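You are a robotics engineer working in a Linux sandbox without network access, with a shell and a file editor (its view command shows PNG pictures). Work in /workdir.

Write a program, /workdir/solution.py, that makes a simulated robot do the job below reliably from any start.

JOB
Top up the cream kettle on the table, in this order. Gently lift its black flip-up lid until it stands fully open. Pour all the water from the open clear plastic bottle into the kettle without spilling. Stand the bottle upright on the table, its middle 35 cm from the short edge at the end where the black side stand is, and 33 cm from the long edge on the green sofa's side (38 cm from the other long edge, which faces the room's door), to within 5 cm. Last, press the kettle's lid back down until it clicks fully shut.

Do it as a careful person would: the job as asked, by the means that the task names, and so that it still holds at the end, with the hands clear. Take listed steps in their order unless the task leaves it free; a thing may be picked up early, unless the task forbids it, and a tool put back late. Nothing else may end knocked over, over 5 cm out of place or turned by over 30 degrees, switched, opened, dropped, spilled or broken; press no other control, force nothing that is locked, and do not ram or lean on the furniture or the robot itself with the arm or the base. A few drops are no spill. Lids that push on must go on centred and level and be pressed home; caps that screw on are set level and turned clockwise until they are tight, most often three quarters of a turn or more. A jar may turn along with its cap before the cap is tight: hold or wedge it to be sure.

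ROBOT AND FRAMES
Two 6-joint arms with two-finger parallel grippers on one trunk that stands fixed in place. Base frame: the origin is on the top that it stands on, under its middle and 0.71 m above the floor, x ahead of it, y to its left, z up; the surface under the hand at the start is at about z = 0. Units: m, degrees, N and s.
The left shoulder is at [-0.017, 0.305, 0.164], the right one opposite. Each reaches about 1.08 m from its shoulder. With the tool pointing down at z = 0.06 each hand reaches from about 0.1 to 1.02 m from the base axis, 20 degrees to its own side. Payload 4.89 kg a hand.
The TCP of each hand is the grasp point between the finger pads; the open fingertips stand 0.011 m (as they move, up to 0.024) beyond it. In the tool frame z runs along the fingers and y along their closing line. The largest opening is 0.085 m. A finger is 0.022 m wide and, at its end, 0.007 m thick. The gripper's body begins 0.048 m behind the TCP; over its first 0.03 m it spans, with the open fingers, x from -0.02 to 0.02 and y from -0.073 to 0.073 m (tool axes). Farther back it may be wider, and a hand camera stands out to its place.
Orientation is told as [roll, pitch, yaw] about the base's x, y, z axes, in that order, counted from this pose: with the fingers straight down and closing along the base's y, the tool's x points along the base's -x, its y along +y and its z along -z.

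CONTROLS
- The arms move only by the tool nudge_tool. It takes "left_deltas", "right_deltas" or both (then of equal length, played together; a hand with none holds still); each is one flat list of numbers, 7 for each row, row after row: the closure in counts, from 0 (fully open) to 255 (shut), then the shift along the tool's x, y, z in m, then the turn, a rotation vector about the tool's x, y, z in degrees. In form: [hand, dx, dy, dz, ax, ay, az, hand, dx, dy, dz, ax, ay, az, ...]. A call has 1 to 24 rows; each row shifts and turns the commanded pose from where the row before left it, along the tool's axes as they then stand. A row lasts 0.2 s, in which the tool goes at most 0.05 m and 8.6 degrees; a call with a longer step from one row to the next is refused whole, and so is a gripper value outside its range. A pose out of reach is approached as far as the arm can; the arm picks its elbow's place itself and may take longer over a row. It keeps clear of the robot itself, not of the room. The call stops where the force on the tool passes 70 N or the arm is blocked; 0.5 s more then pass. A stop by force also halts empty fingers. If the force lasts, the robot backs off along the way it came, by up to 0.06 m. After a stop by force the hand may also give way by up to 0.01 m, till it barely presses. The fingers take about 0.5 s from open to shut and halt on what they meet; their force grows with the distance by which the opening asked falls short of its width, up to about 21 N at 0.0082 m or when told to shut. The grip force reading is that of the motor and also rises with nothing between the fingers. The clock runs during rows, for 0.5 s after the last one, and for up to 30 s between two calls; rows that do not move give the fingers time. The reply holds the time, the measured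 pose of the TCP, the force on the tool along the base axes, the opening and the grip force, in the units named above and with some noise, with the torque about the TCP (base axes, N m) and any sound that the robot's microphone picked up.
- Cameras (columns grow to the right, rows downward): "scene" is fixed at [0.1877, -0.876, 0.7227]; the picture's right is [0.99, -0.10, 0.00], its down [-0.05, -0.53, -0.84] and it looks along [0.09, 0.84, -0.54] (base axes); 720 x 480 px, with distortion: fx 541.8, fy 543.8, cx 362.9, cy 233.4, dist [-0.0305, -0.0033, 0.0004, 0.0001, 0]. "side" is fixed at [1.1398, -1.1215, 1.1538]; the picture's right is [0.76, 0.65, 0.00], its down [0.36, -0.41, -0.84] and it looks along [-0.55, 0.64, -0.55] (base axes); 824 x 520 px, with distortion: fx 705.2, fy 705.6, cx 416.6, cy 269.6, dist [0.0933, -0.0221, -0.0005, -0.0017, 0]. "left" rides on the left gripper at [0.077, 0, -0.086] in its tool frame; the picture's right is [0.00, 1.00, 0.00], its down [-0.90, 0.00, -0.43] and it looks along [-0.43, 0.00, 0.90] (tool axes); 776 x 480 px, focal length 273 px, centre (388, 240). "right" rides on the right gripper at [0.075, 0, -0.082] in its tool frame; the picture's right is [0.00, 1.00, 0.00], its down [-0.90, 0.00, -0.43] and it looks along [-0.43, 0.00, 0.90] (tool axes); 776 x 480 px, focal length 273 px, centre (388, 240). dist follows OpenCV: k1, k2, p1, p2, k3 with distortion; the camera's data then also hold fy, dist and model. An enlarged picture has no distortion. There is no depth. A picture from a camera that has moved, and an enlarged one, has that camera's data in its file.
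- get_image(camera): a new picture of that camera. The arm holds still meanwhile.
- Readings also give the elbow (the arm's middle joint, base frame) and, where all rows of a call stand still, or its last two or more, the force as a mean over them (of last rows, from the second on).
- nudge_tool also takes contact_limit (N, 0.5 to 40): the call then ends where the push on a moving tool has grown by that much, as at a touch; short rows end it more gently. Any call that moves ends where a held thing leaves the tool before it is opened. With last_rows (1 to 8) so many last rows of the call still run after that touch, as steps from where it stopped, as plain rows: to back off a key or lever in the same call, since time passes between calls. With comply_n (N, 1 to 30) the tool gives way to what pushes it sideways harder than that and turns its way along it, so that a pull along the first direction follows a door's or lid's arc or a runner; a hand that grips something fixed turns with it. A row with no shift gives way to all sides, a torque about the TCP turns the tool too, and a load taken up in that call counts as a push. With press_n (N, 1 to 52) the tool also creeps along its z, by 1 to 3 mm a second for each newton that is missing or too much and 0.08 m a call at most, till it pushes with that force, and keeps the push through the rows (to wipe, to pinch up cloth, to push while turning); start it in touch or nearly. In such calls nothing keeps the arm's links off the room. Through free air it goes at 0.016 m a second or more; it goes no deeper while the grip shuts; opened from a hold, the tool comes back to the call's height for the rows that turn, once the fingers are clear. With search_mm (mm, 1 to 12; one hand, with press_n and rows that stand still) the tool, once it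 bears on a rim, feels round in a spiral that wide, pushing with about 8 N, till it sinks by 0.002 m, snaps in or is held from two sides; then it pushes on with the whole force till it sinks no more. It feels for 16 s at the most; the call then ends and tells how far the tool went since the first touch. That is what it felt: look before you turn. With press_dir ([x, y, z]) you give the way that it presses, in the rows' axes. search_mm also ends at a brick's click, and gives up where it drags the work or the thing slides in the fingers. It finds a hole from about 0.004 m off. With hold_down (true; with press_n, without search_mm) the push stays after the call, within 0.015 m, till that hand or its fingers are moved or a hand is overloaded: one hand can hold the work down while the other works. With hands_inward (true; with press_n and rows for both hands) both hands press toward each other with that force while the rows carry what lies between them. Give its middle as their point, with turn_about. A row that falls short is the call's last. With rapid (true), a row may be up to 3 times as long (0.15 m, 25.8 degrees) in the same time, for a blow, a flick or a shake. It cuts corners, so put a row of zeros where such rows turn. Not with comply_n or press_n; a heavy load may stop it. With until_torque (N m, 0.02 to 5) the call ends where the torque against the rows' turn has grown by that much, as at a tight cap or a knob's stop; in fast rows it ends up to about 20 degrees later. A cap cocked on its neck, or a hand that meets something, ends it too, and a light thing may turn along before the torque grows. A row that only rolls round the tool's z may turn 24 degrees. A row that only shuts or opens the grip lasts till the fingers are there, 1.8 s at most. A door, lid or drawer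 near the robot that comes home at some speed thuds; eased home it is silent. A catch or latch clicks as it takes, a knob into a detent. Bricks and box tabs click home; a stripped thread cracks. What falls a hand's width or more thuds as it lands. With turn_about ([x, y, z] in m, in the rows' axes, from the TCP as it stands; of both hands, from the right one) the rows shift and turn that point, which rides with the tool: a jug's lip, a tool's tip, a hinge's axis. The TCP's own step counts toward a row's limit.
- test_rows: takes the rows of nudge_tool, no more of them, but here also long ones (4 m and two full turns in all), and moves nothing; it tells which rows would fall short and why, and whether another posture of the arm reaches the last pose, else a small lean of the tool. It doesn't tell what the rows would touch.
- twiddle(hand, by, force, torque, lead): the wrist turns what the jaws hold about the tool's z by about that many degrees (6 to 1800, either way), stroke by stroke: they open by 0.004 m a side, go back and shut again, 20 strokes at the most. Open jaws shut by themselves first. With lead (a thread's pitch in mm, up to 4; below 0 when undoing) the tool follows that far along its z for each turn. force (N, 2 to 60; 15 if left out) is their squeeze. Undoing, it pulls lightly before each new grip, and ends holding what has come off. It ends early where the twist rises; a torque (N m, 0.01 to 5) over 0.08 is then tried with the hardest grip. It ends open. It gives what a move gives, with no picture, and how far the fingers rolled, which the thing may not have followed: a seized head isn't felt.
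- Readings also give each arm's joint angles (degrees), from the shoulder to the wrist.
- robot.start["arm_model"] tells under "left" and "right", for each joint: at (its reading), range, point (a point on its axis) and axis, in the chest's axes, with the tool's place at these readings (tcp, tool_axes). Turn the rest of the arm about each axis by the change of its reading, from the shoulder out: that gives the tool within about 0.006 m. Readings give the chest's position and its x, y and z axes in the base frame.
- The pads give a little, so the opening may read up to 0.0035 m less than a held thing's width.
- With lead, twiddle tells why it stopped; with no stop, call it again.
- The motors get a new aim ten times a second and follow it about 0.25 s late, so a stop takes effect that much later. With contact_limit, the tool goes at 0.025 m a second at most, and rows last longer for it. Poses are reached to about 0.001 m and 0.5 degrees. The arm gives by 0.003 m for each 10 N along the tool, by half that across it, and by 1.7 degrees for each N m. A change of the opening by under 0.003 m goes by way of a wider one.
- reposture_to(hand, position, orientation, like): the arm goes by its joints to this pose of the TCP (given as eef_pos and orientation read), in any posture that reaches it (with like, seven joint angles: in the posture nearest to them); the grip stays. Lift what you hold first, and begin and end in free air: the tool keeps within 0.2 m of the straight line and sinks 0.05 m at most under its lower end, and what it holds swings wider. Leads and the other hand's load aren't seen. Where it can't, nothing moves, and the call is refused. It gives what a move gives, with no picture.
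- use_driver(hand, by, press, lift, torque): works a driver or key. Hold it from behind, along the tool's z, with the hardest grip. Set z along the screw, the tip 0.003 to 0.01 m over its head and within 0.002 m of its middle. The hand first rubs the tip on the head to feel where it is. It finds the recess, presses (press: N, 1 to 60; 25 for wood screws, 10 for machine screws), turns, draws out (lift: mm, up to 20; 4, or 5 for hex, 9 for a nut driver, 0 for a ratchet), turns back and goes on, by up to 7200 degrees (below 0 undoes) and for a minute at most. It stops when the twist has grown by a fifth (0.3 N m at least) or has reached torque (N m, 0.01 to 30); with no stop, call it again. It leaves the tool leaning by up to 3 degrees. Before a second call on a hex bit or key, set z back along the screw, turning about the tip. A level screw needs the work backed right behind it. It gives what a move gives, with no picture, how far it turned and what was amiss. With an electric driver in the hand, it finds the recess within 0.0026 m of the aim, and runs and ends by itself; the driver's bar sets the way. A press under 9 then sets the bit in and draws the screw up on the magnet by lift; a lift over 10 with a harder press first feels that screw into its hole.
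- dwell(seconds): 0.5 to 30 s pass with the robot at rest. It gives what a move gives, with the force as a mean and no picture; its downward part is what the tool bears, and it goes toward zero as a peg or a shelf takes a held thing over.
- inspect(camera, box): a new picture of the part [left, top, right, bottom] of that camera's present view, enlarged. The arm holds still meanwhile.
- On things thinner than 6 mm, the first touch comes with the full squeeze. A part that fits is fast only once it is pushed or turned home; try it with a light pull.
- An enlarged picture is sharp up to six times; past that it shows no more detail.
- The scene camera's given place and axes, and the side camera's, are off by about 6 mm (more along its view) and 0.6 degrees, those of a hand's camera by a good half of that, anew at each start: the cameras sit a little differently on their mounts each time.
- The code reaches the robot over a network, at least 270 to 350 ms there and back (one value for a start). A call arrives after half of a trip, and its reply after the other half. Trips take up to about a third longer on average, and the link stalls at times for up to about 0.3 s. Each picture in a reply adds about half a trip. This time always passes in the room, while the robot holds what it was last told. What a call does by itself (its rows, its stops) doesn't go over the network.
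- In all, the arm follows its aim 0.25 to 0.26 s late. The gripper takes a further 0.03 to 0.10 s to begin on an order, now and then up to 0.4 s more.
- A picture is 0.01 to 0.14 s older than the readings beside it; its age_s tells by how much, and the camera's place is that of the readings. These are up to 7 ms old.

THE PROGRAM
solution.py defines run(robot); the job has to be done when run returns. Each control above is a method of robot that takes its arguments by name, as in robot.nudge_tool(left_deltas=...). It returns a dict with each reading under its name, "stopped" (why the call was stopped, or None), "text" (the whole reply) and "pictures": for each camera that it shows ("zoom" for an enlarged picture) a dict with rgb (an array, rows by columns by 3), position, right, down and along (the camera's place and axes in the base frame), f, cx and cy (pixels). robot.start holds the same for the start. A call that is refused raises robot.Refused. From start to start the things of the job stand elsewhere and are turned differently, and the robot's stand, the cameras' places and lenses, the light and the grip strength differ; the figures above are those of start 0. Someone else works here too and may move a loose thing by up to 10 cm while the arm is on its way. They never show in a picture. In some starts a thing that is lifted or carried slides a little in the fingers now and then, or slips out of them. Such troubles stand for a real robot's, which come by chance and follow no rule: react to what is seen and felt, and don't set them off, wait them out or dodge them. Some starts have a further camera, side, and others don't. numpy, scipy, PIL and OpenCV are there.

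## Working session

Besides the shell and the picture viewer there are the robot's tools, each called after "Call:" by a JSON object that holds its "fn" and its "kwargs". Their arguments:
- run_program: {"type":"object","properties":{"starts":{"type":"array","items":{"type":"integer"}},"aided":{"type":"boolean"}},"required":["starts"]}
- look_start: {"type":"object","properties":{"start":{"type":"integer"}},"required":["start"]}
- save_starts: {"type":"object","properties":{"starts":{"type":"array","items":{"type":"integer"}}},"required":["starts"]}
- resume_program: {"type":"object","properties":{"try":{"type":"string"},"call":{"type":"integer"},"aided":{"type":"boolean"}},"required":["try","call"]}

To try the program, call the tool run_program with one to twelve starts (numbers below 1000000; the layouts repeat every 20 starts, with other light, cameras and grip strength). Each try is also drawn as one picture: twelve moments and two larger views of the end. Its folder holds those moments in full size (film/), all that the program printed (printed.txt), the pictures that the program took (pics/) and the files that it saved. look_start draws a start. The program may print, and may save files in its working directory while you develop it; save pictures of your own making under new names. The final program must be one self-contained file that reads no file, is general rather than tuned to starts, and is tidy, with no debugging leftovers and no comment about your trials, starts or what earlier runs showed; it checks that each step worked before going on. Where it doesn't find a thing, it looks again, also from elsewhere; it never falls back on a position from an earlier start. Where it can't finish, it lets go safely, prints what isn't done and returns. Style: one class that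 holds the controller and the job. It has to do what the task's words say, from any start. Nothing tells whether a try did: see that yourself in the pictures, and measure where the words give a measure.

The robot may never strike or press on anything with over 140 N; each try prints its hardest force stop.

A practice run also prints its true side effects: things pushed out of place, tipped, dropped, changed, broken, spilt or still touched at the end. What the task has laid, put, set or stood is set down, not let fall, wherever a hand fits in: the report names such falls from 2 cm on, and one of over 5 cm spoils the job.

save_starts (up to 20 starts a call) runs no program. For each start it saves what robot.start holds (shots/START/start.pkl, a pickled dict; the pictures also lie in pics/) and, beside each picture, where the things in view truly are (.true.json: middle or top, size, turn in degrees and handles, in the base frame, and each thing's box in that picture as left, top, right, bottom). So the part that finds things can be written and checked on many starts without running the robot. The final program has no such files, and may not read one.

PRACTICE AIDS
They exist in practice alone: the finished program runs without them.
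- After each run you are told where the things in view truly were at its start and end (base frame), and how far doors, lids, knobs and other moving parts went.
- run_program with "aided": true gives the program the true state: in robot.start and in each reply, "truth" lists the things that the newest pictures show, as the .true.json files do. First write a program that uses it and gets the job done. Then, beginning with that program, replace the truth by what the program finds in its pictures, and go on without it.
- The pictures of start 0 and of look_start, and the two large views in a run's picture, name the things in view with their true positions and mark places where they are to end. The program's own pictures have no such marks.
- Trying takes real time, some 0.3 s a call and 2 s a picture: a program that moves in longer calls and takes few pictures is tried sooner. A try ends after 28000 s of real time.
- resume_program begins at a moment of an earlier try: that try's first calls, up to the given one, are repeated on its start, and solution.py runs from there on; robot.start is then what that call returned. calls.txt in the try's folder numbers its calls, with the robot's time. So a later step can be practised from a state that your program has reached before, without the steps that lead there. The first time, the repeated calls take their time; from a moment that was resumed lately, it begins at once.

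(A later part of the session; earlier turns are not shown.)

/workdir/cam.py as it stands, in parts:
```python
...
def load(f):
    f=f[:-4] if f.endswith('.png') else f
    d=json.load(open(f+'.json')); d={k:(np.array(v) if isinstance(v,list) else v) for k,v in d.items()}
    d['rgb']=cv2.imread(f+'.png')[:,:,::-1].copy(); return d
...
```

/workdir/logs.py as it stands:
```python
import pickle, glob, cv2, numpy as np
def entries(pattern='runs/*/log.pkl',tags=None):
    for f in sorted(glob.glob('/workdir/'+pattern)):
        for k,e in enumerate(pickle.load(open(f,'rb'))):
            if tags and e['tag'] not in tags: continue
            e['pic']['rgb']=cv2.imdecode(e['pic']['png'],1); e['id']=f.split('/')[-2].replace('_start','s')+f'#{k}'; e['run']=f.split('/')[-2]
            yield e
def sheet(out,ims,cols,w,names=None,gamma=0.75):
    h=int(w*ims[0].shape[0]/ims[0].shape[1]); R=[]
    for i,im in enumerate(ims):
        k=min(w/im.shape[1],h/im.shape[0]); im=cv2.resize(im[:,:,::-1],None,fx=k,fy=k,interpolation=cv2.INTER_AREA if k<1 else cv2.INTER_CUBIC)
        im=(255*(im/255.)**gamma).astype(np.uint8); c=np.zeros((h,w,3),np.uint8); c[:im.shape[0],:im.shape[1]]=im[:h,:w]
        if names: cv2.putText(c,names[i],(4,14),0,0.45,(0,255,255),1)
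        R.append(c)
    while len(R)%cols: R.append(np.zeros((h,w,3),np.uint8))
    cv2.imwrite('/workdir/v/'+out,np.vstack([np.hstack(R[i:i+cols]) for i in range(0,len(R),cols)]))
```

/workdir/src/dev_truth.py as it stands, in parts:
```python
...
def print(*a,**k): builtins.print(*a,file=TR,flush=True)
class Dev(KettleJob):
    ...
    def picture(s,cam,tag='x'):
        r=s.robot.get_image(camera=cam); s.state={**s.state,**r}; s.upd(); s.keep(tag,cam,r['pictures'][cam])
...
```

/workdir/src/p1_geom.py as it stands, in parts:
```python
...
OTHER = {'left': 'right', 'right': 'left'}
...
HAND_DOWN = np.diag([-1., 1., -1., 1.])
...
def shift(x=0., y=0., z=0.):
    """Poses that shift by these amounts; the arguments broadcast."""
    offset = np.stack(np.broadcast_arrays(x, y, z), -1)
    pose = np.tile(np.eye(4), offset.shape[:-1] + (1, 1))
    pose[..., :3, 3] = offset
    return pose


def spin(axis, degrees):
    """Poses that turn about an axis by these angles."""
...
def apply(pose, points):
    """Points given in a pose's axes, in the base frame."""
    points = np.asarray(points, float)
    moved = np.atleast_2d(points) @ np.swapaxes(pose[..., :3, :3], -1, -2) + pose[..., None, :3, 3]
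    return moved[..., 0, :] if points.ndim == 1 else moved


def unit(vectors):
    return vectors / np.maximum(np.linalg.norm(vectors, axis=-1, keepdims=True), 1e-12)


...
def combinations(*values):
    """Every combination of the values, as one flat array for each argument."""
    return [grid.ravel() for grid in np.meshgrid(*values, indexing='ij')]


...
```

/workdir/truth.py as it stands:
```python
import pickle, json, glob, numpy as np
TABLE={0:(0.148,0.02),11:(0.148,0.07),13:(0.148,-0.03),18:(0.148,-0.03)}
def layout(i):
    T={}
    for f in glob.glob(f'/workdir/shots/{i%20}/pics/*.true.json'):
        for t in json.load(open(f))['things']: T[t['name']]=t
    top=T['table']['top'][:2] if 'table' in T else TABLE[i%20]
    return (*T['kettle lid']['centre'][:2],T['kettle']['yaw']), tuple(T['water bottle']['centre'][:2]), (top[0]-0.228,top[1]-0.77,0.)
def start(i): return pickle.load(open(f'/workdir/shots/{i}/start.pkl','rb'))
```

```bash
cd /workdir && for f in runs/00[56]*/trace.txt; do echo -n "$f: "; awk '/^load/{exit} {print}' $f | grep -oE " b \[[^]]*\]" | uniq | tr '\n' ' '; echo; done; python3 -c "
from logs import *
E=[e for e in entries('runs/006_start35/log.pkl',('start','survey'))]
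for e in E: print(e['cam'],{k:v for k,v in e['pic'].items() if k not in('png','rgb')})
print(E[0]['state'].keys())
sheet('a.jpg',[e['pic']['rgb'] for e in E],3,600,[e['id']+e['tag']+e['cam'] for e in E])
"
```

```text
runs/005_start0/trace.txt:  b [0.421, -0.324, 0.107]  b [0.421, -0.323, 0.107]  b [0.42, -0.324, 0.144] 
runs/005_start2/trace.txt:  b [0.383, -0.026, 0.107]  b [0.382, -0.025, 0.107]  b [0.381, -0.027, 0.139] 
runs/005_start3/trace.txt:  b [0.393, -0.289, 0.107]  b [0.393, -0.29, 0.107]  b [0.394, -0.29, 0.118] 
runs/005_start4/trace.txt:  b [0.434, 0.018, 0.107]  b [0.433, 0.018, 0.107]  b [0.433, 0.017, 0.141] 
runs/005_start5/trace.txt:  b [0.576, -0.37, 0.107]  b [0.575, -0.37, 0.107]  b [0.575, -0.368, 0.142] 
runs/005_start6/trace.txt:  b [0.562, -0.136, 0.107]  b [0.562, -0.135, 0.14] 
runs/006_start27/trace.txt:  b [0.435, -0.074, 0.107]  b [0.434, -0.074, 0.141] 
runs/006_start28/trace.txt:  b [0.457, -0.457, 0.107] 
runs/006_start29/trace.txt:  b [0.493, -0.141, 0.107]  b [0.492, -0.141, 0.107]  b [0.492, -0.142, 0.138] 
runs/006_start30/trace.txt:  b [0.475, -0.174, 0.107]  b [0.477, -0.173, 0.142] 
runs/006_start31/trace.txt:  b [0.499, -0.125, 0.107]  b [0.498, -0.125, 0.107]  b [0.497, -0.123, 0.139] 
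runs/006_start32/trace.txt:  b [0.506, -0.598, 0.107]  b [0.505, -0.598, 0.14] 
runs/006_start33/trace.txt:  b [0.526, -0.409, 0.107]  b [0.525, -0.409, 0.107]  b [0.526, -0.408, 0.14] 
runs/006_start34/trace.txt:  b [0.519, -0.288, 0.107]  b [0.518, -0.287, 0.107]  b [0.518, -0.289, 0.142] 
runs/006_start35/trace.txt:  b [0.443, -0.082, 0.107]  b [0.443, -0.083, 0.107]  b [0.443, -0.082, 0.14] 
runs/006_start36/trace.txt:  b [0.301, -0.334, 0.107]  b [0.3, -0.333, 0.139] 
runs/006_start37/trace.txt:  b [0.574, -0.089, 0.107]  b [0.573, -0.089, 0.107]  b [0.572, -0.087, 0.142] 
runs/006_start38/trace.txt:  b [0.599, -0.204, 0.107]  b [0.602, -0.208, 0.131] 
scene {'position': array([-0.092 ,  0.0064,  0.8413]), 'right': array([ 0.0955, -0.9954,  0.    ]), 'down': array([-0.8704, -0.0835, -0.4852]), 'along': array([ 0.4829,  0.0464, -0.8744]), 'f': 338.9, 'cx': 362.9, 'cy': 233.4, 'fy': 340.1, 'dist': array([-0.0305, -0.0033,  0.0004,  0.0001,  0.    ]), 'model': 'radial', 'age_s': 0.033}
right {'position': array([ 0.1392, -0.3234,  0.6455]), 'right': array([-2.5e-03,  1.0e+00, -2.0e-04]), 'down': array([0.9027, 0.0023, 0.4303]), 'along': array([ 4.303e-01,  8.000e-04, -9.027e-01]), 'f': 272.8, 'cx': 388.0, 'cy': 240.0, 'age_s': 0.034}
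left {'position': array([ 0.3944, -0.0579,  0.5321]), 'right': array([-2.e-03,  1.e+00, -2.e-04]), 'down': array([0.9028, 0.0019, 0.43  ]), 'along': array([ 4.300e-01,  7.000e-04, -9.028e-01]), 'f': 272.8, 'cx': 388.0, 'cy': 240.0, 'age_s': 0.037}
side {'position': array([-0.0649, -0.7402,  0.7191]), 'right': array([ 0.9319, -0.3626,  0.    ]), 'down': array([-0.207 , -0.5321, -0.821 ]), 'along': array([ 0.2977,  0.7651, -0.571 ]), 'f': 687.1, 'cx': 416.6, 'cy': 269.6, 'fy': 687.5, 'dist': array([ 0.0933, -0.0221, -0.0005, -0.0017,  0.    ]), 'model': 'radial', 'age_s': 0.044}
left {'position': array([ 0.3235, -0.0576,  0.5972]), 'right': array([-0.0046,  1.    ,  0.0016]), 'down': array([ 0.9936,  0.0048, -0.113 ]), 'along': array([-0.113 ,  0.001 , -0.9936]), 'f': 272.8, 'cx': 388.0, 'cy': 240.0, 'age_s': 0.045}
right {'position': array([ 0.0674, -0.3232,  0.7098]), 'right': array([-0.0026,  1.    , -0.0012]), 'down': array([ 0.9936,  0.0025, -0.1123]), 'along': array([-0.1123, -0.0015, -0.9936]), 'f': 272.8, 'cx': 388.0, 'cy': 240.0, 'age_s': 0.018}
scene {'position': array([-0.092 ,  0.0065,  0.8413]), 'right': array([ 0.0951, -0.9955,  0.    ]), 'down': array([-0.8705, -0.0832, -0.4852]), 'along': array([ 0.483 ,  0.0462, -0.8744]), 'f': 338.9, 'cx': 362.9, 'cy': 233.4, 'fy': 340.1, 'dist': array([-0.0305, -0.0033,  0.0004,  0.0001,  0.    ]), 'model': 'radial', 'age_s': 0.026}
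dict_keys(['stopped', 'time_s', 'left_eef_pos', 'left_orientation', 'left_force', 'left_ft_torque', 'left_width', 'left_gripper_force', 'left_joint angles', 'left_elbow', 'right_eef_pos', 'right_orientation', 'right_force', 'right_ft_torque', 'right_width', 'right_gripper_force', 'right_joint angles', 'right_elbow', 'chest position', 'chest axes', 'head pan, tilt', 'arm_model'])
```

View /workdir/v/a.jpg

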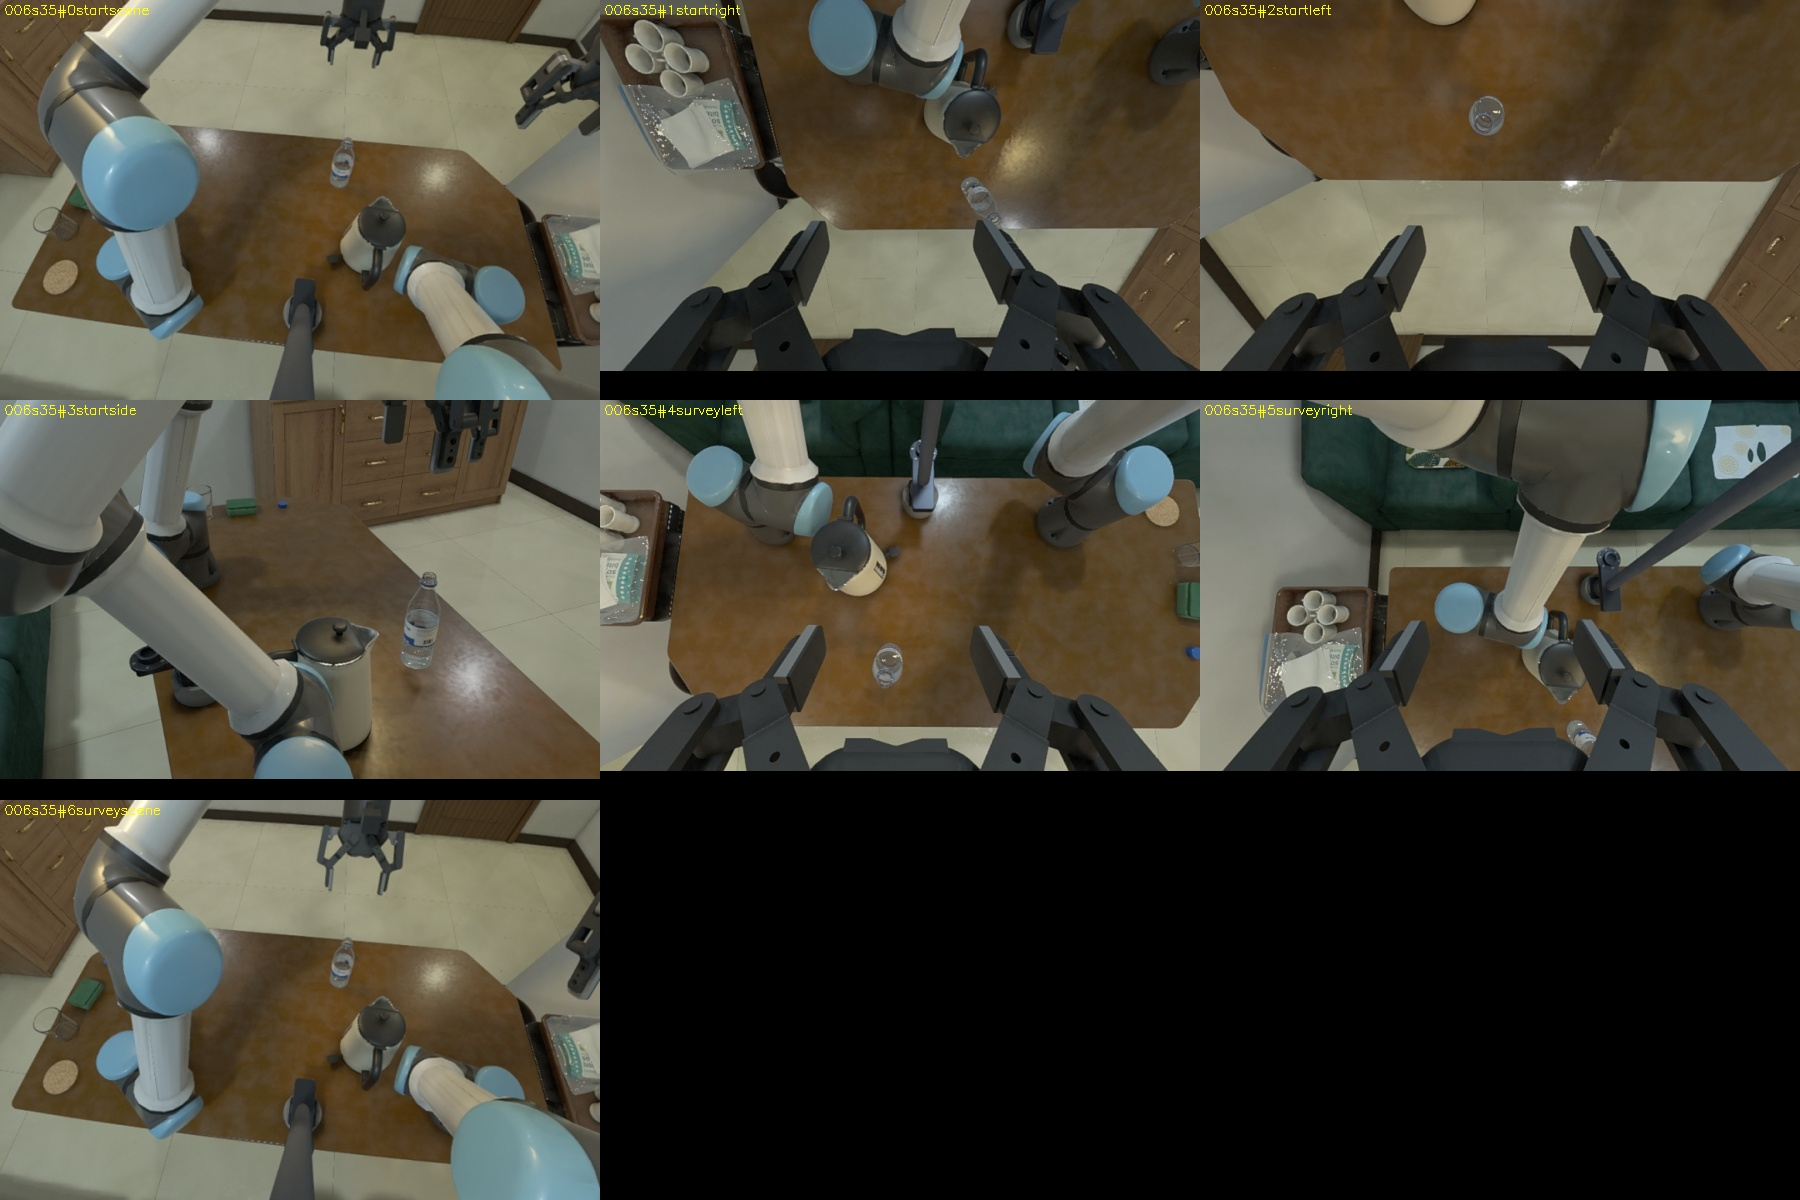

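```bash
cd /workdir
python3 - <<'E'
import pickle,glob,collections
C=collections.Counter()
for i in range(20):
    s=pickle.load(open(f'/workdir/shots/{i}/start.pkl','rb'))
    for n,p in s['pictures'].items(): C[(n,p.get('model'),tuple(p.get('dist',())),p['rgb'].shape, round(p['f']) if n in('left','right') else 0)]+=1
for k,v in C.items(): print(k,v)
E
cat > src/p2_vision.py <<'E'


def prepared(picture):
    """A picture as the matching needs it: the camera's data and a map of the directions of its edges."""
    shades = cv2.GaussianBlur(np.sqrt(picture['rgb'].astype(np.float32) + 4.), (0, 0), 0.8)
    across, down = (cv2.Sobel(shades, cv2.CV_32F, *order, scale=1 / 8) for order in ((1, 0), (0, 1)))
    strength = np.sqrt(np.sum(across ** 2 + down ** 2, -1))
    scale = (strength + 1e-6) * (cv2.dilate(strength, np.ones((5, 5))) + 0.12)
    edges = np.dstack([np.sum(across ** 2 - down ** 2, -1), np.sum(2 * across * down, -1)]) / scale[..., None]
    return dict(position=np.array(picture['position'], float), edges=edges, rgb=picture['rgb'], blurred={},
                axes=np.array([picture[name] for name in ('right', 'down', 'along')], float),
                focal=np.array([picture['f'], picture.get('fy', picture['f'])]), dist=picture.get('dist', (0., 0.)),
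                centre=np.array([picture['cx'], picture['cy']]) - 0.5, screen=np.full(strength.shape, 9., np.float32))


def project(view, local):
    """The pixels at which points in the camera's axes show."""
    flat = local[..., :2] / np.maximum(local[..., 2:], 1e-3)
    square = np.minimum(np.sum(flat ** 2, -1, keepdims=True), 2.)
    return (flat * (1 + square * (view['dist'][0] + square * view['dist'][1])) * view['focal'] + view['centre']).astype(np.float32)


def strokes(line, radii=0., facing=(0., 0., 0.), weight=1., spacing=0.008):
    """Rows for the edges along a line of points: the line itself or, with radii, both sides of the body round it.

    A row holds a point, the line's direction, radius, flare, side, weight, and the way it has to face to be seen.
    """
    line = np.asarray(line, float)
    table = np.column_stack([line, np.broadcast_to(radii, len(line)), np.broadcast_to(facing, line.shape)])
    marks = np.concatenate([[0.], np.cumsum(np.linalg.norm(np.diff(line, axis=0), axis=1))])
    count = max(round(marks[-1] / spacing), 1)
    stops = np.linspace(0., marks[-1], 4 * count + 1)
    table = np.column_stack([np.interp(stops, marks, column) for column in table.T])
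    middle, change = table[2::4], table[3::4] - table[1::4]
    flare = change[:, 3] / np.linalg.norm(change[:, :3], axis=1)
    return np.vstack([np.column_stack([middle[:, :3], unit(change[:, :3]), middle[:, 3], flare, np.full(count, side),
                                       np.full(count, weight), middle[:, 4:]]) for side in ((-1, 1) if np.any(radii) else (1,))])


def hoop(radius, height, x=0., arc=(0., 360.), lift=None, **options):
    """Strokes along a level circle; with lift only the half shows whose outside, raised by so much, faces the camera."""
    ways = apply(spin(Z, np.linspace(*arc, 49)), X)
    return strokes((x, 0., height) + radius * ways, facing=0 * ways if lift is None else ways + lift * Z, **options)


def turned(profile, x=0., **options):
    """Strokes along both sides of an upright round body with these heights and radii."""
    heights, radii = np.transpose(profile)
    return strokes(x * X + heights[:, None] * Z, radii, **options)


def outline(view, shape, poses):
    """Where a shape's edges lie at these poses: points in the camera's axes, their normals, and weights."""
    rotation = (view['axes'] @ poses[:, :3, :3]).transpose(0, 2, 1).astype(np.float32)
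    origin = ((poses[:, None, :3, 3] - view['position']) @ view['axes'].T).astype(np.float32)
    shape = shape.astype(np.float32)
    centre, along, facing = shape[:, :3] @ rotation + origin, shape[:, 3:6] @ rotation, shape[:, 10:] @ rotation
    radius, flare, side = shape[:, 6:7], shape[:, 7:8], shape[:, 8:9]
    dot = lambda a, b: np.einsum('...i,...i', a, b)[..., None]
    height = -dot(centre, along)
    toward = -centre - height * along
    distance = np.sqrt(dot(toward, toward)) + 1e-9
    cosine = np.clip((radius + flare * height) / distance, -1., 1.)
    out = (cosine * toward + side * np.sqrt(1 - cosine ** 2) * np.cross(along, toward)) / distance
    seen = (np.abs(cosine) < 0.97) & (dot(facing, centre) <= 0.)
    length = distance / np.sqrt(dot(centre, centre))
    return centre + radius * out, out - flare * along, (seen * length)[..., 0] * shape[:, 9]


def agreement(view, shape, poses, slack):
    """How much of a shape's outline lies on edges of a picture, and how much of it is in view, for each pose."""
    points, normals, weights = outline(view, shape, poses)
    pixels = project(view, points)
    level = round(2 * np.log2(max(slack * view['focal'][0] / max(np.median(points[0, :, 2]), 0.1), 0.5)))
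    if level not in view['blurred']:
        sigma = 2 ** (level / 2)
        blurred = cv2.GaussianBlur(view['edges'], (0, 0), sigma) * np.hypot(1., sigma / 1.1)
        view['blurred'][level] = blurred / np.maximum(np.linalg.norm(blurred, axis=-1, keepdims=True), 1.)
    edges = cv2.remap(view['blurred'][level], pixels, None, cv2.INTER_LINEAR)
    weights = weights * (points[..., 2] > 0.02) * (cv2.remap(view['screen'], pixels, None, cv2.INTER_NEAREST) > points[..., 2])
    across, down = normals[..., 0], normals[..., 1]
    fit = (edges[..., 0] * (across ** 2 - down ** 2) + edges[..., 1] * 2 * across * down) / (across ** 2 + down ** 2 + 1e-9)
    return np.sum(fit * weights, 1), np.sum(weights, 1)


def climb(score, start, steps, rounds=4):
    """The best state near a start, by steps along each of its values and their pairs, halved round by round."""
    state, steps = np.array(start, float), np.array(steps, float)
    moves = np.transpose(combinations(*[(0, -1, 1) if step else (0,) for step in steps]))
    moves = moves[np.abs(moves).sum(1) <= 2]
    for size in 0.5 ** np.arange(rounds):
        for _ in range(12):
            best = np.argmax(score(state + size * steps * moves))
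            if best == 0:
                break
            state += size * steps * moves[best]
    return state
E
cat > vis.py <<'E'
import numpy as np, cv2, pickle, sys, time
from logs import *
exec(open('/workdir/src/p1_geom.py').read()); exec(open('/workdir/src/p2_vision.py').read())
def tool(state,hand):
    pose = shift(*state[hand + '_eef_pos']); pose[:3, :3] = Rotation.from_euler('xyz', state[hand + '_orientation'], degrees=True).as_matrix(); return pose @ HAND_DOWN
def draw(view,parts,box=None,zoom=2,gamma=0.7,pad=25):
    O=[]
    for shape,pose in parts:
        p,n,w=outline(view,shape,pose[None]); uv=project(view,p)[0]; ok=(w[0]>0)&(p[0,:,2]>0.02)
        hid=cv2.remap(view['screen'],uv[None],None,cv2.INTER_NEAREST)[0]<=p[0,:,2]
        O+=[(u,m,h) for u,m,h in zip(uv[ok],unit(n[0,ok,:2]),hid[ok])]
    H,W=view['rgb'].shape[:2]
    if box is None:
        U=np.array([o[0] for o in O]); U=U[(U[:,0]>0)&(U[:,0]<W)&(U[:,1]>0)&(U[:,1]<H)]
        if not len(U): U=np.array([[0,0],[W,H]])
        c=(U.min(0)+U.max(0))/2; r=(U.max(0)-U.min(0)).max()/2+pad; box=(c[0]-r,c[1]-r,c[0]+r,c[1]+r)
        zoom=zoom/(2*r) if zoom>20 else zoom
    M=np.array([[zoom,0,-zoom*box[0]],[0,zoom,-zoom*box[1]]],float)
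    im=cv2.warpAffine(view['rgb'],M,(int(round(zoom*(box[2]-box[0]))),int(round(zoom*(box[3]-box[1])))),flags=cv2.INTER_CUBIC)
    im=(255*(im/255.)**gamma).astype(np.uint8)
    for u,m,h in O:
        u=(u-box[:2])*zoom
        if np.abs(u).max()>1e4: continue
        t=np.array([-m[1],m[0]])*2
        cv2.line(im,tuple(((u-t)*16).astype(int).tolist()),tuple(((u+t)*16).astype(int).tolist()),(255,0,255) if h else (0,255,0),1,cv2.LINE_AA,4)
    return im
E
python3 - <<'E'
from vis import *
from truth import start
def pad(s): 
    y=s*0.0427
    return np.vstack([strokes([(-.011,y,-.026),(-.011,y,.011),(.011,y,.011),(.011,y,-.026)],spacing=.002),strokes([(.011,y,.011),(.011,y+s*.007,.011),(.011,y+s*.007,-.026)],spacing=.002)])
F=np.vstack([pad(1),pad(-1)])
ims=[]
for i in (0,1,2):
    s=start(i)
    for h in OTHER:
        v=prepared(s['pictures'][h]); ims.append(draw(v,[(F,tool(s,h))],(200,260,576,400),2.5,0.5))
sheet('a.jpg',ims,2,940,gamma=1)
E
```

```text
('scene', 'radial', (np.float64(-0.0305), np.float64(-0.0033), np.float64(0.0004), np.float64(0.0001), np.float64(0.0)), (480, 720, 3), 0) 20
('right', None, (), (480, 776, 3), 273) 20
('left', None, (), (480, 776, 3), 273) 20
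('side', 'radial', (np.float64(0.0933), np.float64(-0.0221), np.float64(-0.0005), np.float64(-0.0017), np.float64(0.0)), (520, 824, 3), 0) 20
```

View /workdir/v/a.jpg

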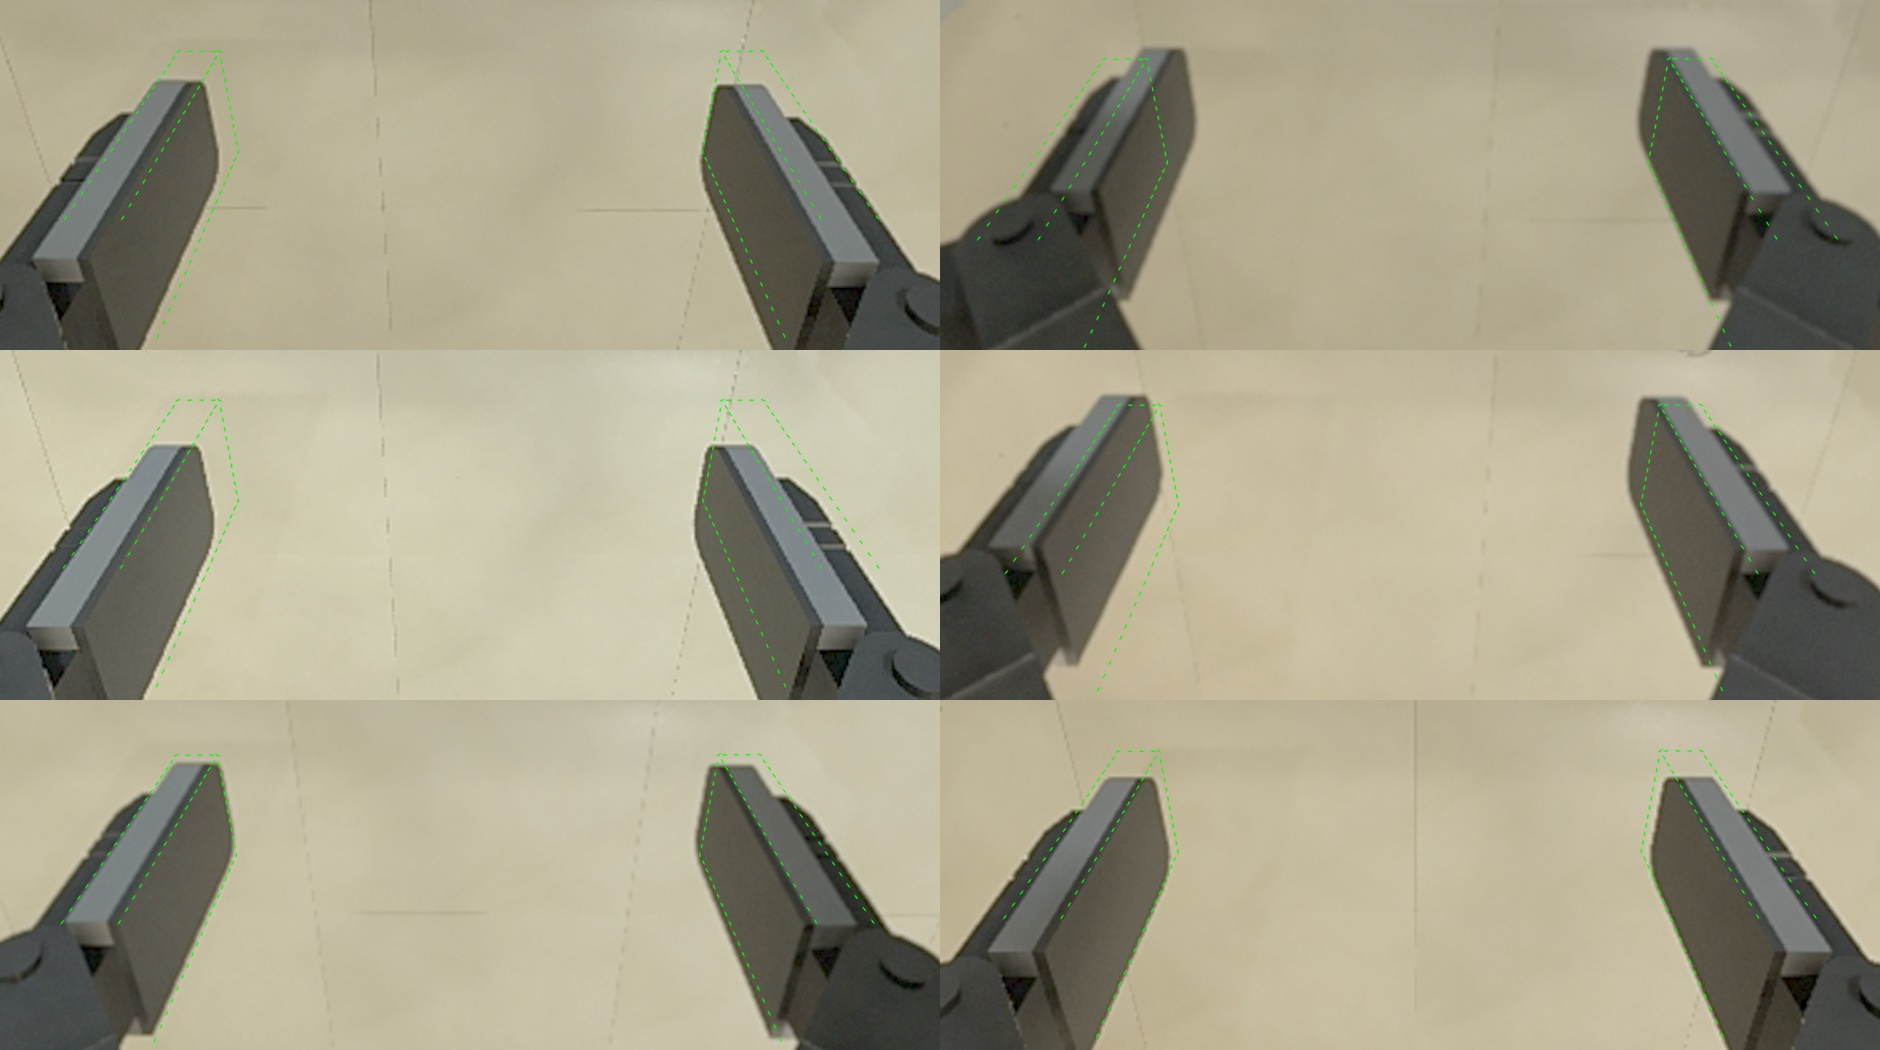

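```bash
cd /workdir && cat > t1.py <<'E'
from vis import *
from truth import start
def pad(s): 
    y=s*0.0427
    return np.vstack([strokes([(-.011,y,-.020),(-.011,y,.008)],spacing=.003),strokes([(-.008,y,.011),(.008,y,.011)],spacing=.002),strokes([(.011,y+s*.001,.011),(.011,y+s*.006,.011)],spacing=.001)])
F=np.vstack([pad(1),pad(-1)])
ims=[];R=[]
for i in range(20):
    s=start(i)
    for h in OTHER:
        t=time.time()
        v=prepared(s['pictures'][h]); T=tool(s,h)
        def sc(d,slack): a,b=agreement(v,F,T@shift(*d.T),slack); return a/(b+1)
        G=np.transpose(combinations(*[np.arange(-.012,.0121,.0015)]*3))
        d=G[np.argmax(sc(G,0.001))]
        d=climb(lambda d:sc(d,0.),d,[.001]*3); R.append(d)
        print(i,h,np.round(d*1000,1),sc(d[None],0).round(2),np.round(apply(np.linalg.inv(T),v['position'])*1000,1),round(time.time()-t,2))
        if i<3: ims.append(draw(v,[(F,T@shift(*d))],(200,260,576,400),2.5,0.5))
print(np.mean(R,0),np.std(R,0))
sheet('a.jpg',ims,2,940,gamma=1)
E
python3 t1.py
```

```text
0 left [-2.8 -1.5 -4.4] [0.54] [ 76.6  -0.4 -86.3] 0.24
0 right [-4.8  1.7 11.1] [0.66] [ 75.2   0.  -82. ] 0.22
1 left [-3.6 -2.9 -4.4] [0.65] [ 76.4  -0.2 -86.1] 0.19
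1 right [ 3.  -2.8  2.1] [0.68] [ 77.5  -0.1 -86.3] 0.15
2 left [-1.3 -1.  -0.5] [0.59] [ 77.1   0.3 -86.2] 0.16
2 right [-0.3 -0.  -3.4] [0.66] [ 76.6   0.  -86.5] 0.15
3 left [ 0.1 -0.6 -0.1] [0.63] [ 77.3   0.1 -86.5] 0.16
3 right [2.5 1.5 4.1] [0.68] [ 76.2   0.3 -86.8] 0.16
4 left [-2.1 -1.  -4.8] [0.55] [ 76.7   0.1 -86.3] 0.19
4 right [-5.6  2.1  8. ] [0.67] [ 76.1  -0.4 -84.7] 0.16
5 left [ 2.9 -1.5 -4.1] [0.68] [ 76.9  -0.3 -86.3] 0.15
5 right [-1.5  1.5 -1.5] [0.53] [ 76.8   0.7 -86.3] 0.15
6 left [ 1.9 -1.9  2.1] [0.69] [ 77.2   0.1 -86.3] 0.15
6 right [ 0.1 -1.6  2.6] [0.67] [ 76.5   0.3 -86.6] 0.16
7 left [ 1.   1.5 -1.6] [0.7] [ 76.8   0.2 -86.5] 0.16
7 right [ 3.1 -0.8  4.9] [0.62] [ 77.2  -0.2 -85.9] 0.16
8 left [-0.5  1.4 -4.9] [0.69] [ 76.1   0.2 -86.4] 0.17
8 right [ 0.1 -0.5  0.7] [0.73] [ 77.   -0.4 -86.4] 0.17
9 left [-2.6  0.4  5.2] [0.59] [ 76.8  -0.3 -86.2] 0.17
9 right [-1.8 -1.5  1. ] [0.57] [ 77.1   0.  -86.5] 0.17
10 left [ 0.1  2.9 -1.1] [0.68] [ 76.5  -0.2 -86.6] 0.17
10 right [-1.3  0.1  4.4] [0.65] [ 77.1  -0.6 -86.6] 0.22
11 left [ 2.2  2.6 -5.1] [0.7] [ 77.    0.4 -86.5] 0.22
11 right [-1.6 -2.6 -0.1] [0.57] [ 76.1  -0.2 -86.4] 0.22
12 left [-1.6 -0.6  2.2] [0.68] [ 76.8  -0.2 -86.3] 0.22
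12 right [  3.6   0.6 -10.4] [0.55] [ 76.9   0.5 -86.4] 0.22
13 left [ 3.9  1.5 -5.4] [0.67] [ 76.3   0.3 -86.4] 0.21
13 right [-1.5 -1.5 -2.6] [0.56] [ 76.5   0.  -86.5] 0.21
14 left [ 3.1  2.9 -0.6] [0.69] [ 76.6   0.4 -86. ] 0.22
14 right [-3.6 -0.5  3.6] [0.67] [ 77.   -0.4 -86.6] 0.22
15 left [1.2 3.7 0.4] [0.7] [ 77.1  -0.3 -86.2] 0.24
15 right [-3.3 -0.  -2.4] [0.54] [ 77.2   0.6 -86.2] 0.22
16 left [-3.1  3.9  3.5] [0.66] [ 77.    0.1 -86. ] 0.26
16 right [-0.1 -1.8 -5.4] [0.69] [ 76.6  -0.3 -86.5] 0.25
17 left [-2.1 -2.9  3.5] [0.64] [ 77.1   0.3 -86.3] 0.21
17 right [-1.5  4.1 -4.1] [0.63] [ 76.3   0.3 -86.5] 0.18
18 left [-2.5  0.2 -4.8] [0.55] [ 77.2   0.4 -86.4] 0.18
18 right [ 1.  -2.3 -6. ] [0.65] [ 76.2  -0.1 -86.5] 0.16
19 left [-2.9  1.5 -4.5] [0.56] [ 77.4   0.2 -86.1] 0.16
19 right [-1.9 -0.3  0.9] [0.68] [ 76.5  -0.  -86.2] 0.17
[-0.00059375  0.00010937 -0.00054063] [0.00239885 0.00192703 0.00431435]
```

View /workdir/v/a.jpg

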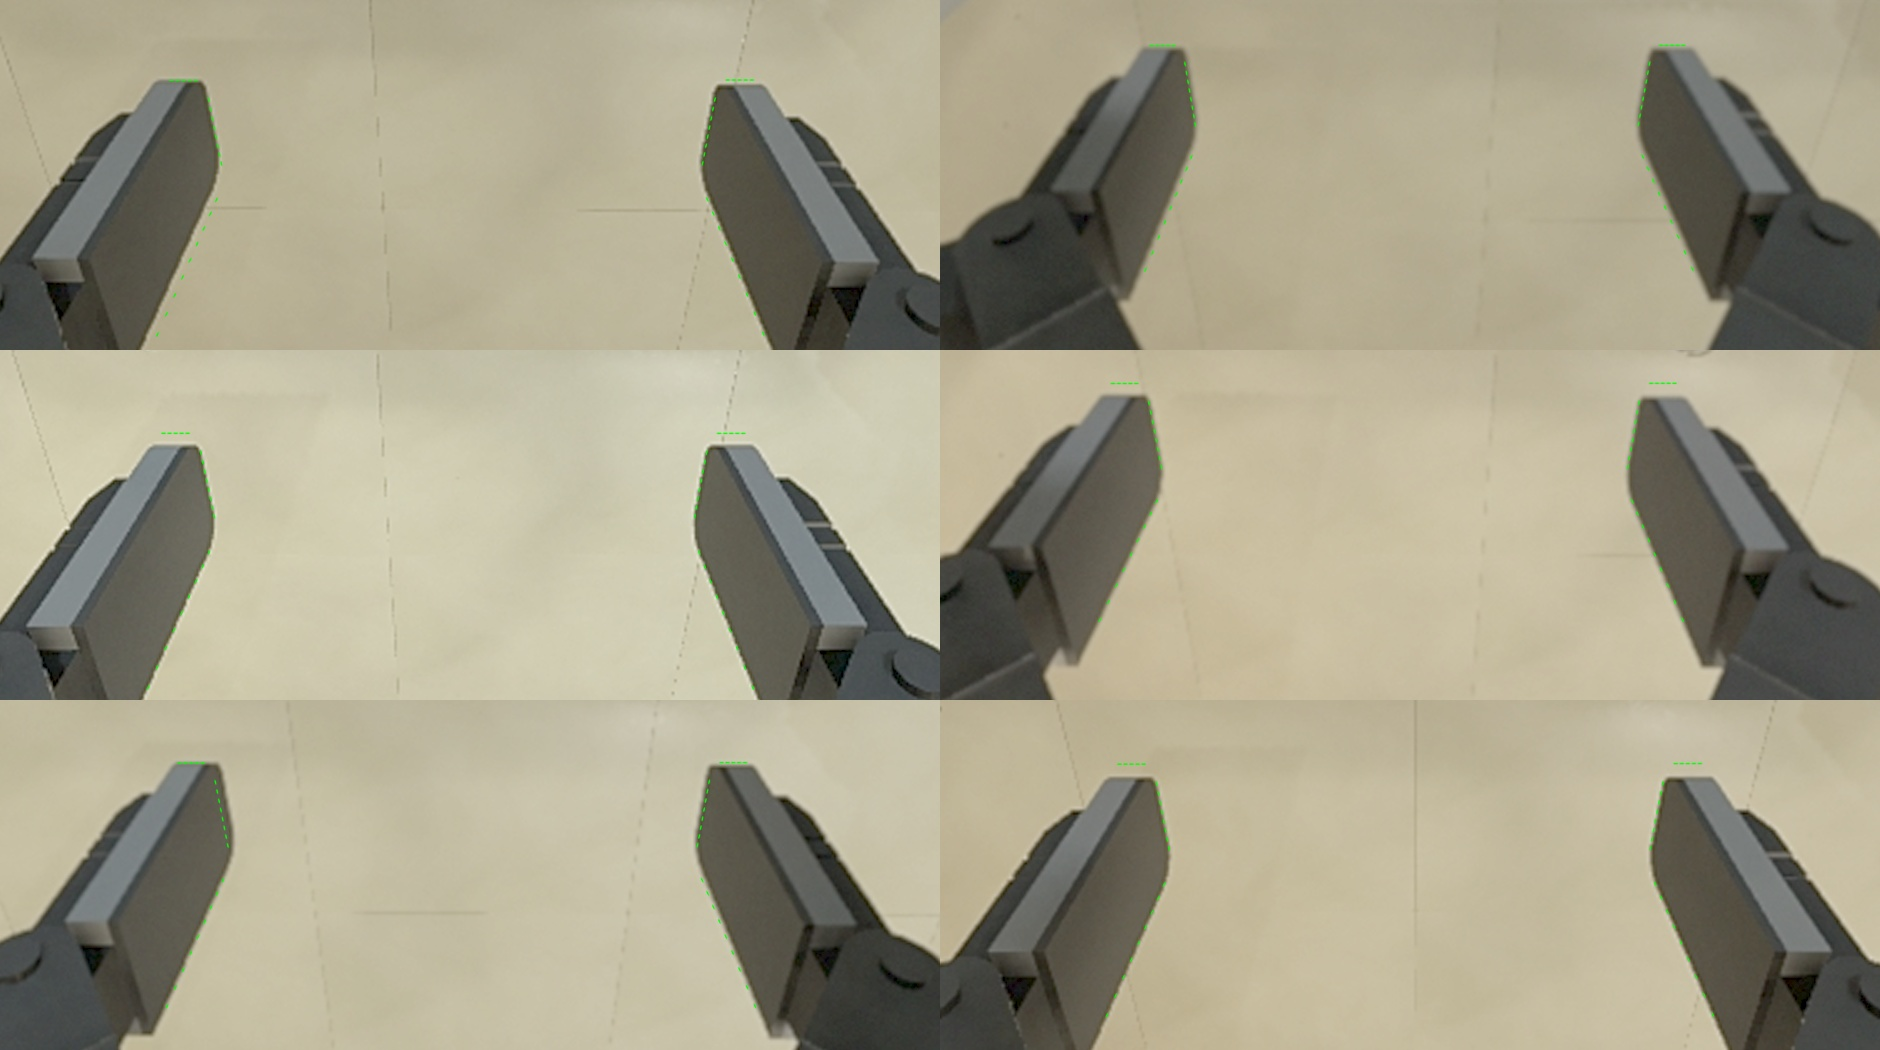

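```bash
cd /workdir && cat > t1.py <<'E'
from vis import *
from truth import start
def model(p):
    xf,zt,xt,xr,zr=p; y=0.0427
    return np.vstack([m for s in (-1,1) for m in [strokes([(xf,s*y,-.020),(xf,s*y,.004)],spacing=.003),strokes([(-.006,s*y,zt),(.006,s*y,zt)],spacing=.002),strokes([(xt,s*.044,.009),(xt,s*.049,.009)],spacing=.001),strokes([(xr,s*.045,zr),(xr,s*.049,zr)],spacing=.001)]])
V=[]
for i in range(20):
    s=start(i)
    for h in OTHER: V.append((prepared(s['pictures'][h]),tool(s,h)))
def poses(T,d): return T@shift(*d.T[:3])@spin(unit(np.array([-.43,0,.9])),d.T[3])
def sc(v,T,F,d,slack): a,b=agreement(v,F,poses(T,d),slack); return a/(b+1)
p=np.array([-.011,.011,.010,.011,-.0265]); F=model(p)
G=np.transpose(combinations(*[np.arange(-.012,.0121,.0015)]*3,[0]))
D=[G[np.argmax(sc(v,T,F,G,0.001))] for v,T in V]
for it in range(4):
    F=model(p); sl=[.0007,.0004,0,0][it]
    D=[climb(lambda d:sc(v,T,F,d,sl),d,[.001,.001,.001,.4]) for (v,T),d in zip(V,D)]
    m=np.mean(D,0); print(np.round(p*1000,2),np.round(m*1000,2),np.round(np.std(D,0)*1000,2),np.mean([sc(v,T,F,d[None],0) for (v,T),d in zip(V,D)]))
    p=climb(lambda P:np.array([np.mean([sc(v,T,model(q),d[None],sl) for (v,T),d in zip(V,D)]) for q in P]),p,[0,0,.0005,0,.0005],3)
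F=model(p); print(np.round([sc(v,T,F,d[None],0)[0] for (v,T),d in zip(V,D)],2)); print(np.round(np.array(D)*[1000,1000,1000,1],1)[:10])
sheet('a.jpg',[draw(v,[(F,poses(T,d))],(200,260,576,400),2.5,0.5) for (v,T),d in list(zip(V,D))[:6]],2,940,gamma=1)
E
time python3 t1.py
```

```text
[-11.   11.   10.   11.  -26.5] [-0.32  0.17  0.07 68.75] [  2.23   1.96   4.25 232.56] 0.8278954150496105
[-11.   11.   10.   11.  -26.5] [-3.00e-01  1.70e-01  4.00e-02  6.75e+01] [  2.22   1.96   4.27 233.87] 0.8294337862117617
[-11.   11.   10.   11.  -26.5] [-2.700e-01  1.700e-01  2.000e-02  5.875e+01] [  2.21   1.96   4.26 232.08] 0.8299037139909453
[-11.   11.   10.   11.  -26.5] [-2.700e-01  1.700e-01  2.000e-02  5.875e+01] [  2.21   1.96   4.26 232.08] 0.8299037139909453
[0.84 0.84 0.83 0.85 0.84 0.85 0.83 0.82 0.82 0.85 0.84 0.84 0.82 0.77
 0.82 0.76 0.85 0.82 0.83 0.84 0.83 0.83 0.83 0.83 0.81 0.85 0.84 0.84
 0.82 0.85 0.83 0.82 0.82 0.85 0.82 0.8  0.84 0.83 0.84 0.85]
[[-1.  -1.9 -3.9  0.4]
 [-3.8  1.7 12.2  0.1]
 [-3.6 -2.9 -4.3  0. ]
 [ 2.7 -2.8  2.5  0.2]
 [-0.9 -0.6  2.   0.3]
 [-0.5 -0.  -3.4  0. ]
 [ 1.1 -0.6  1.2  0. ]
 [ 2.2  1.5  4.  -0.1]
 [-0.8 -0.5 -3.5 -0.2]
 [-5.8  2.2  8.2  0.4]]
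real	0m25.868s
user	0m23.945s
sys	0m2.255s
```

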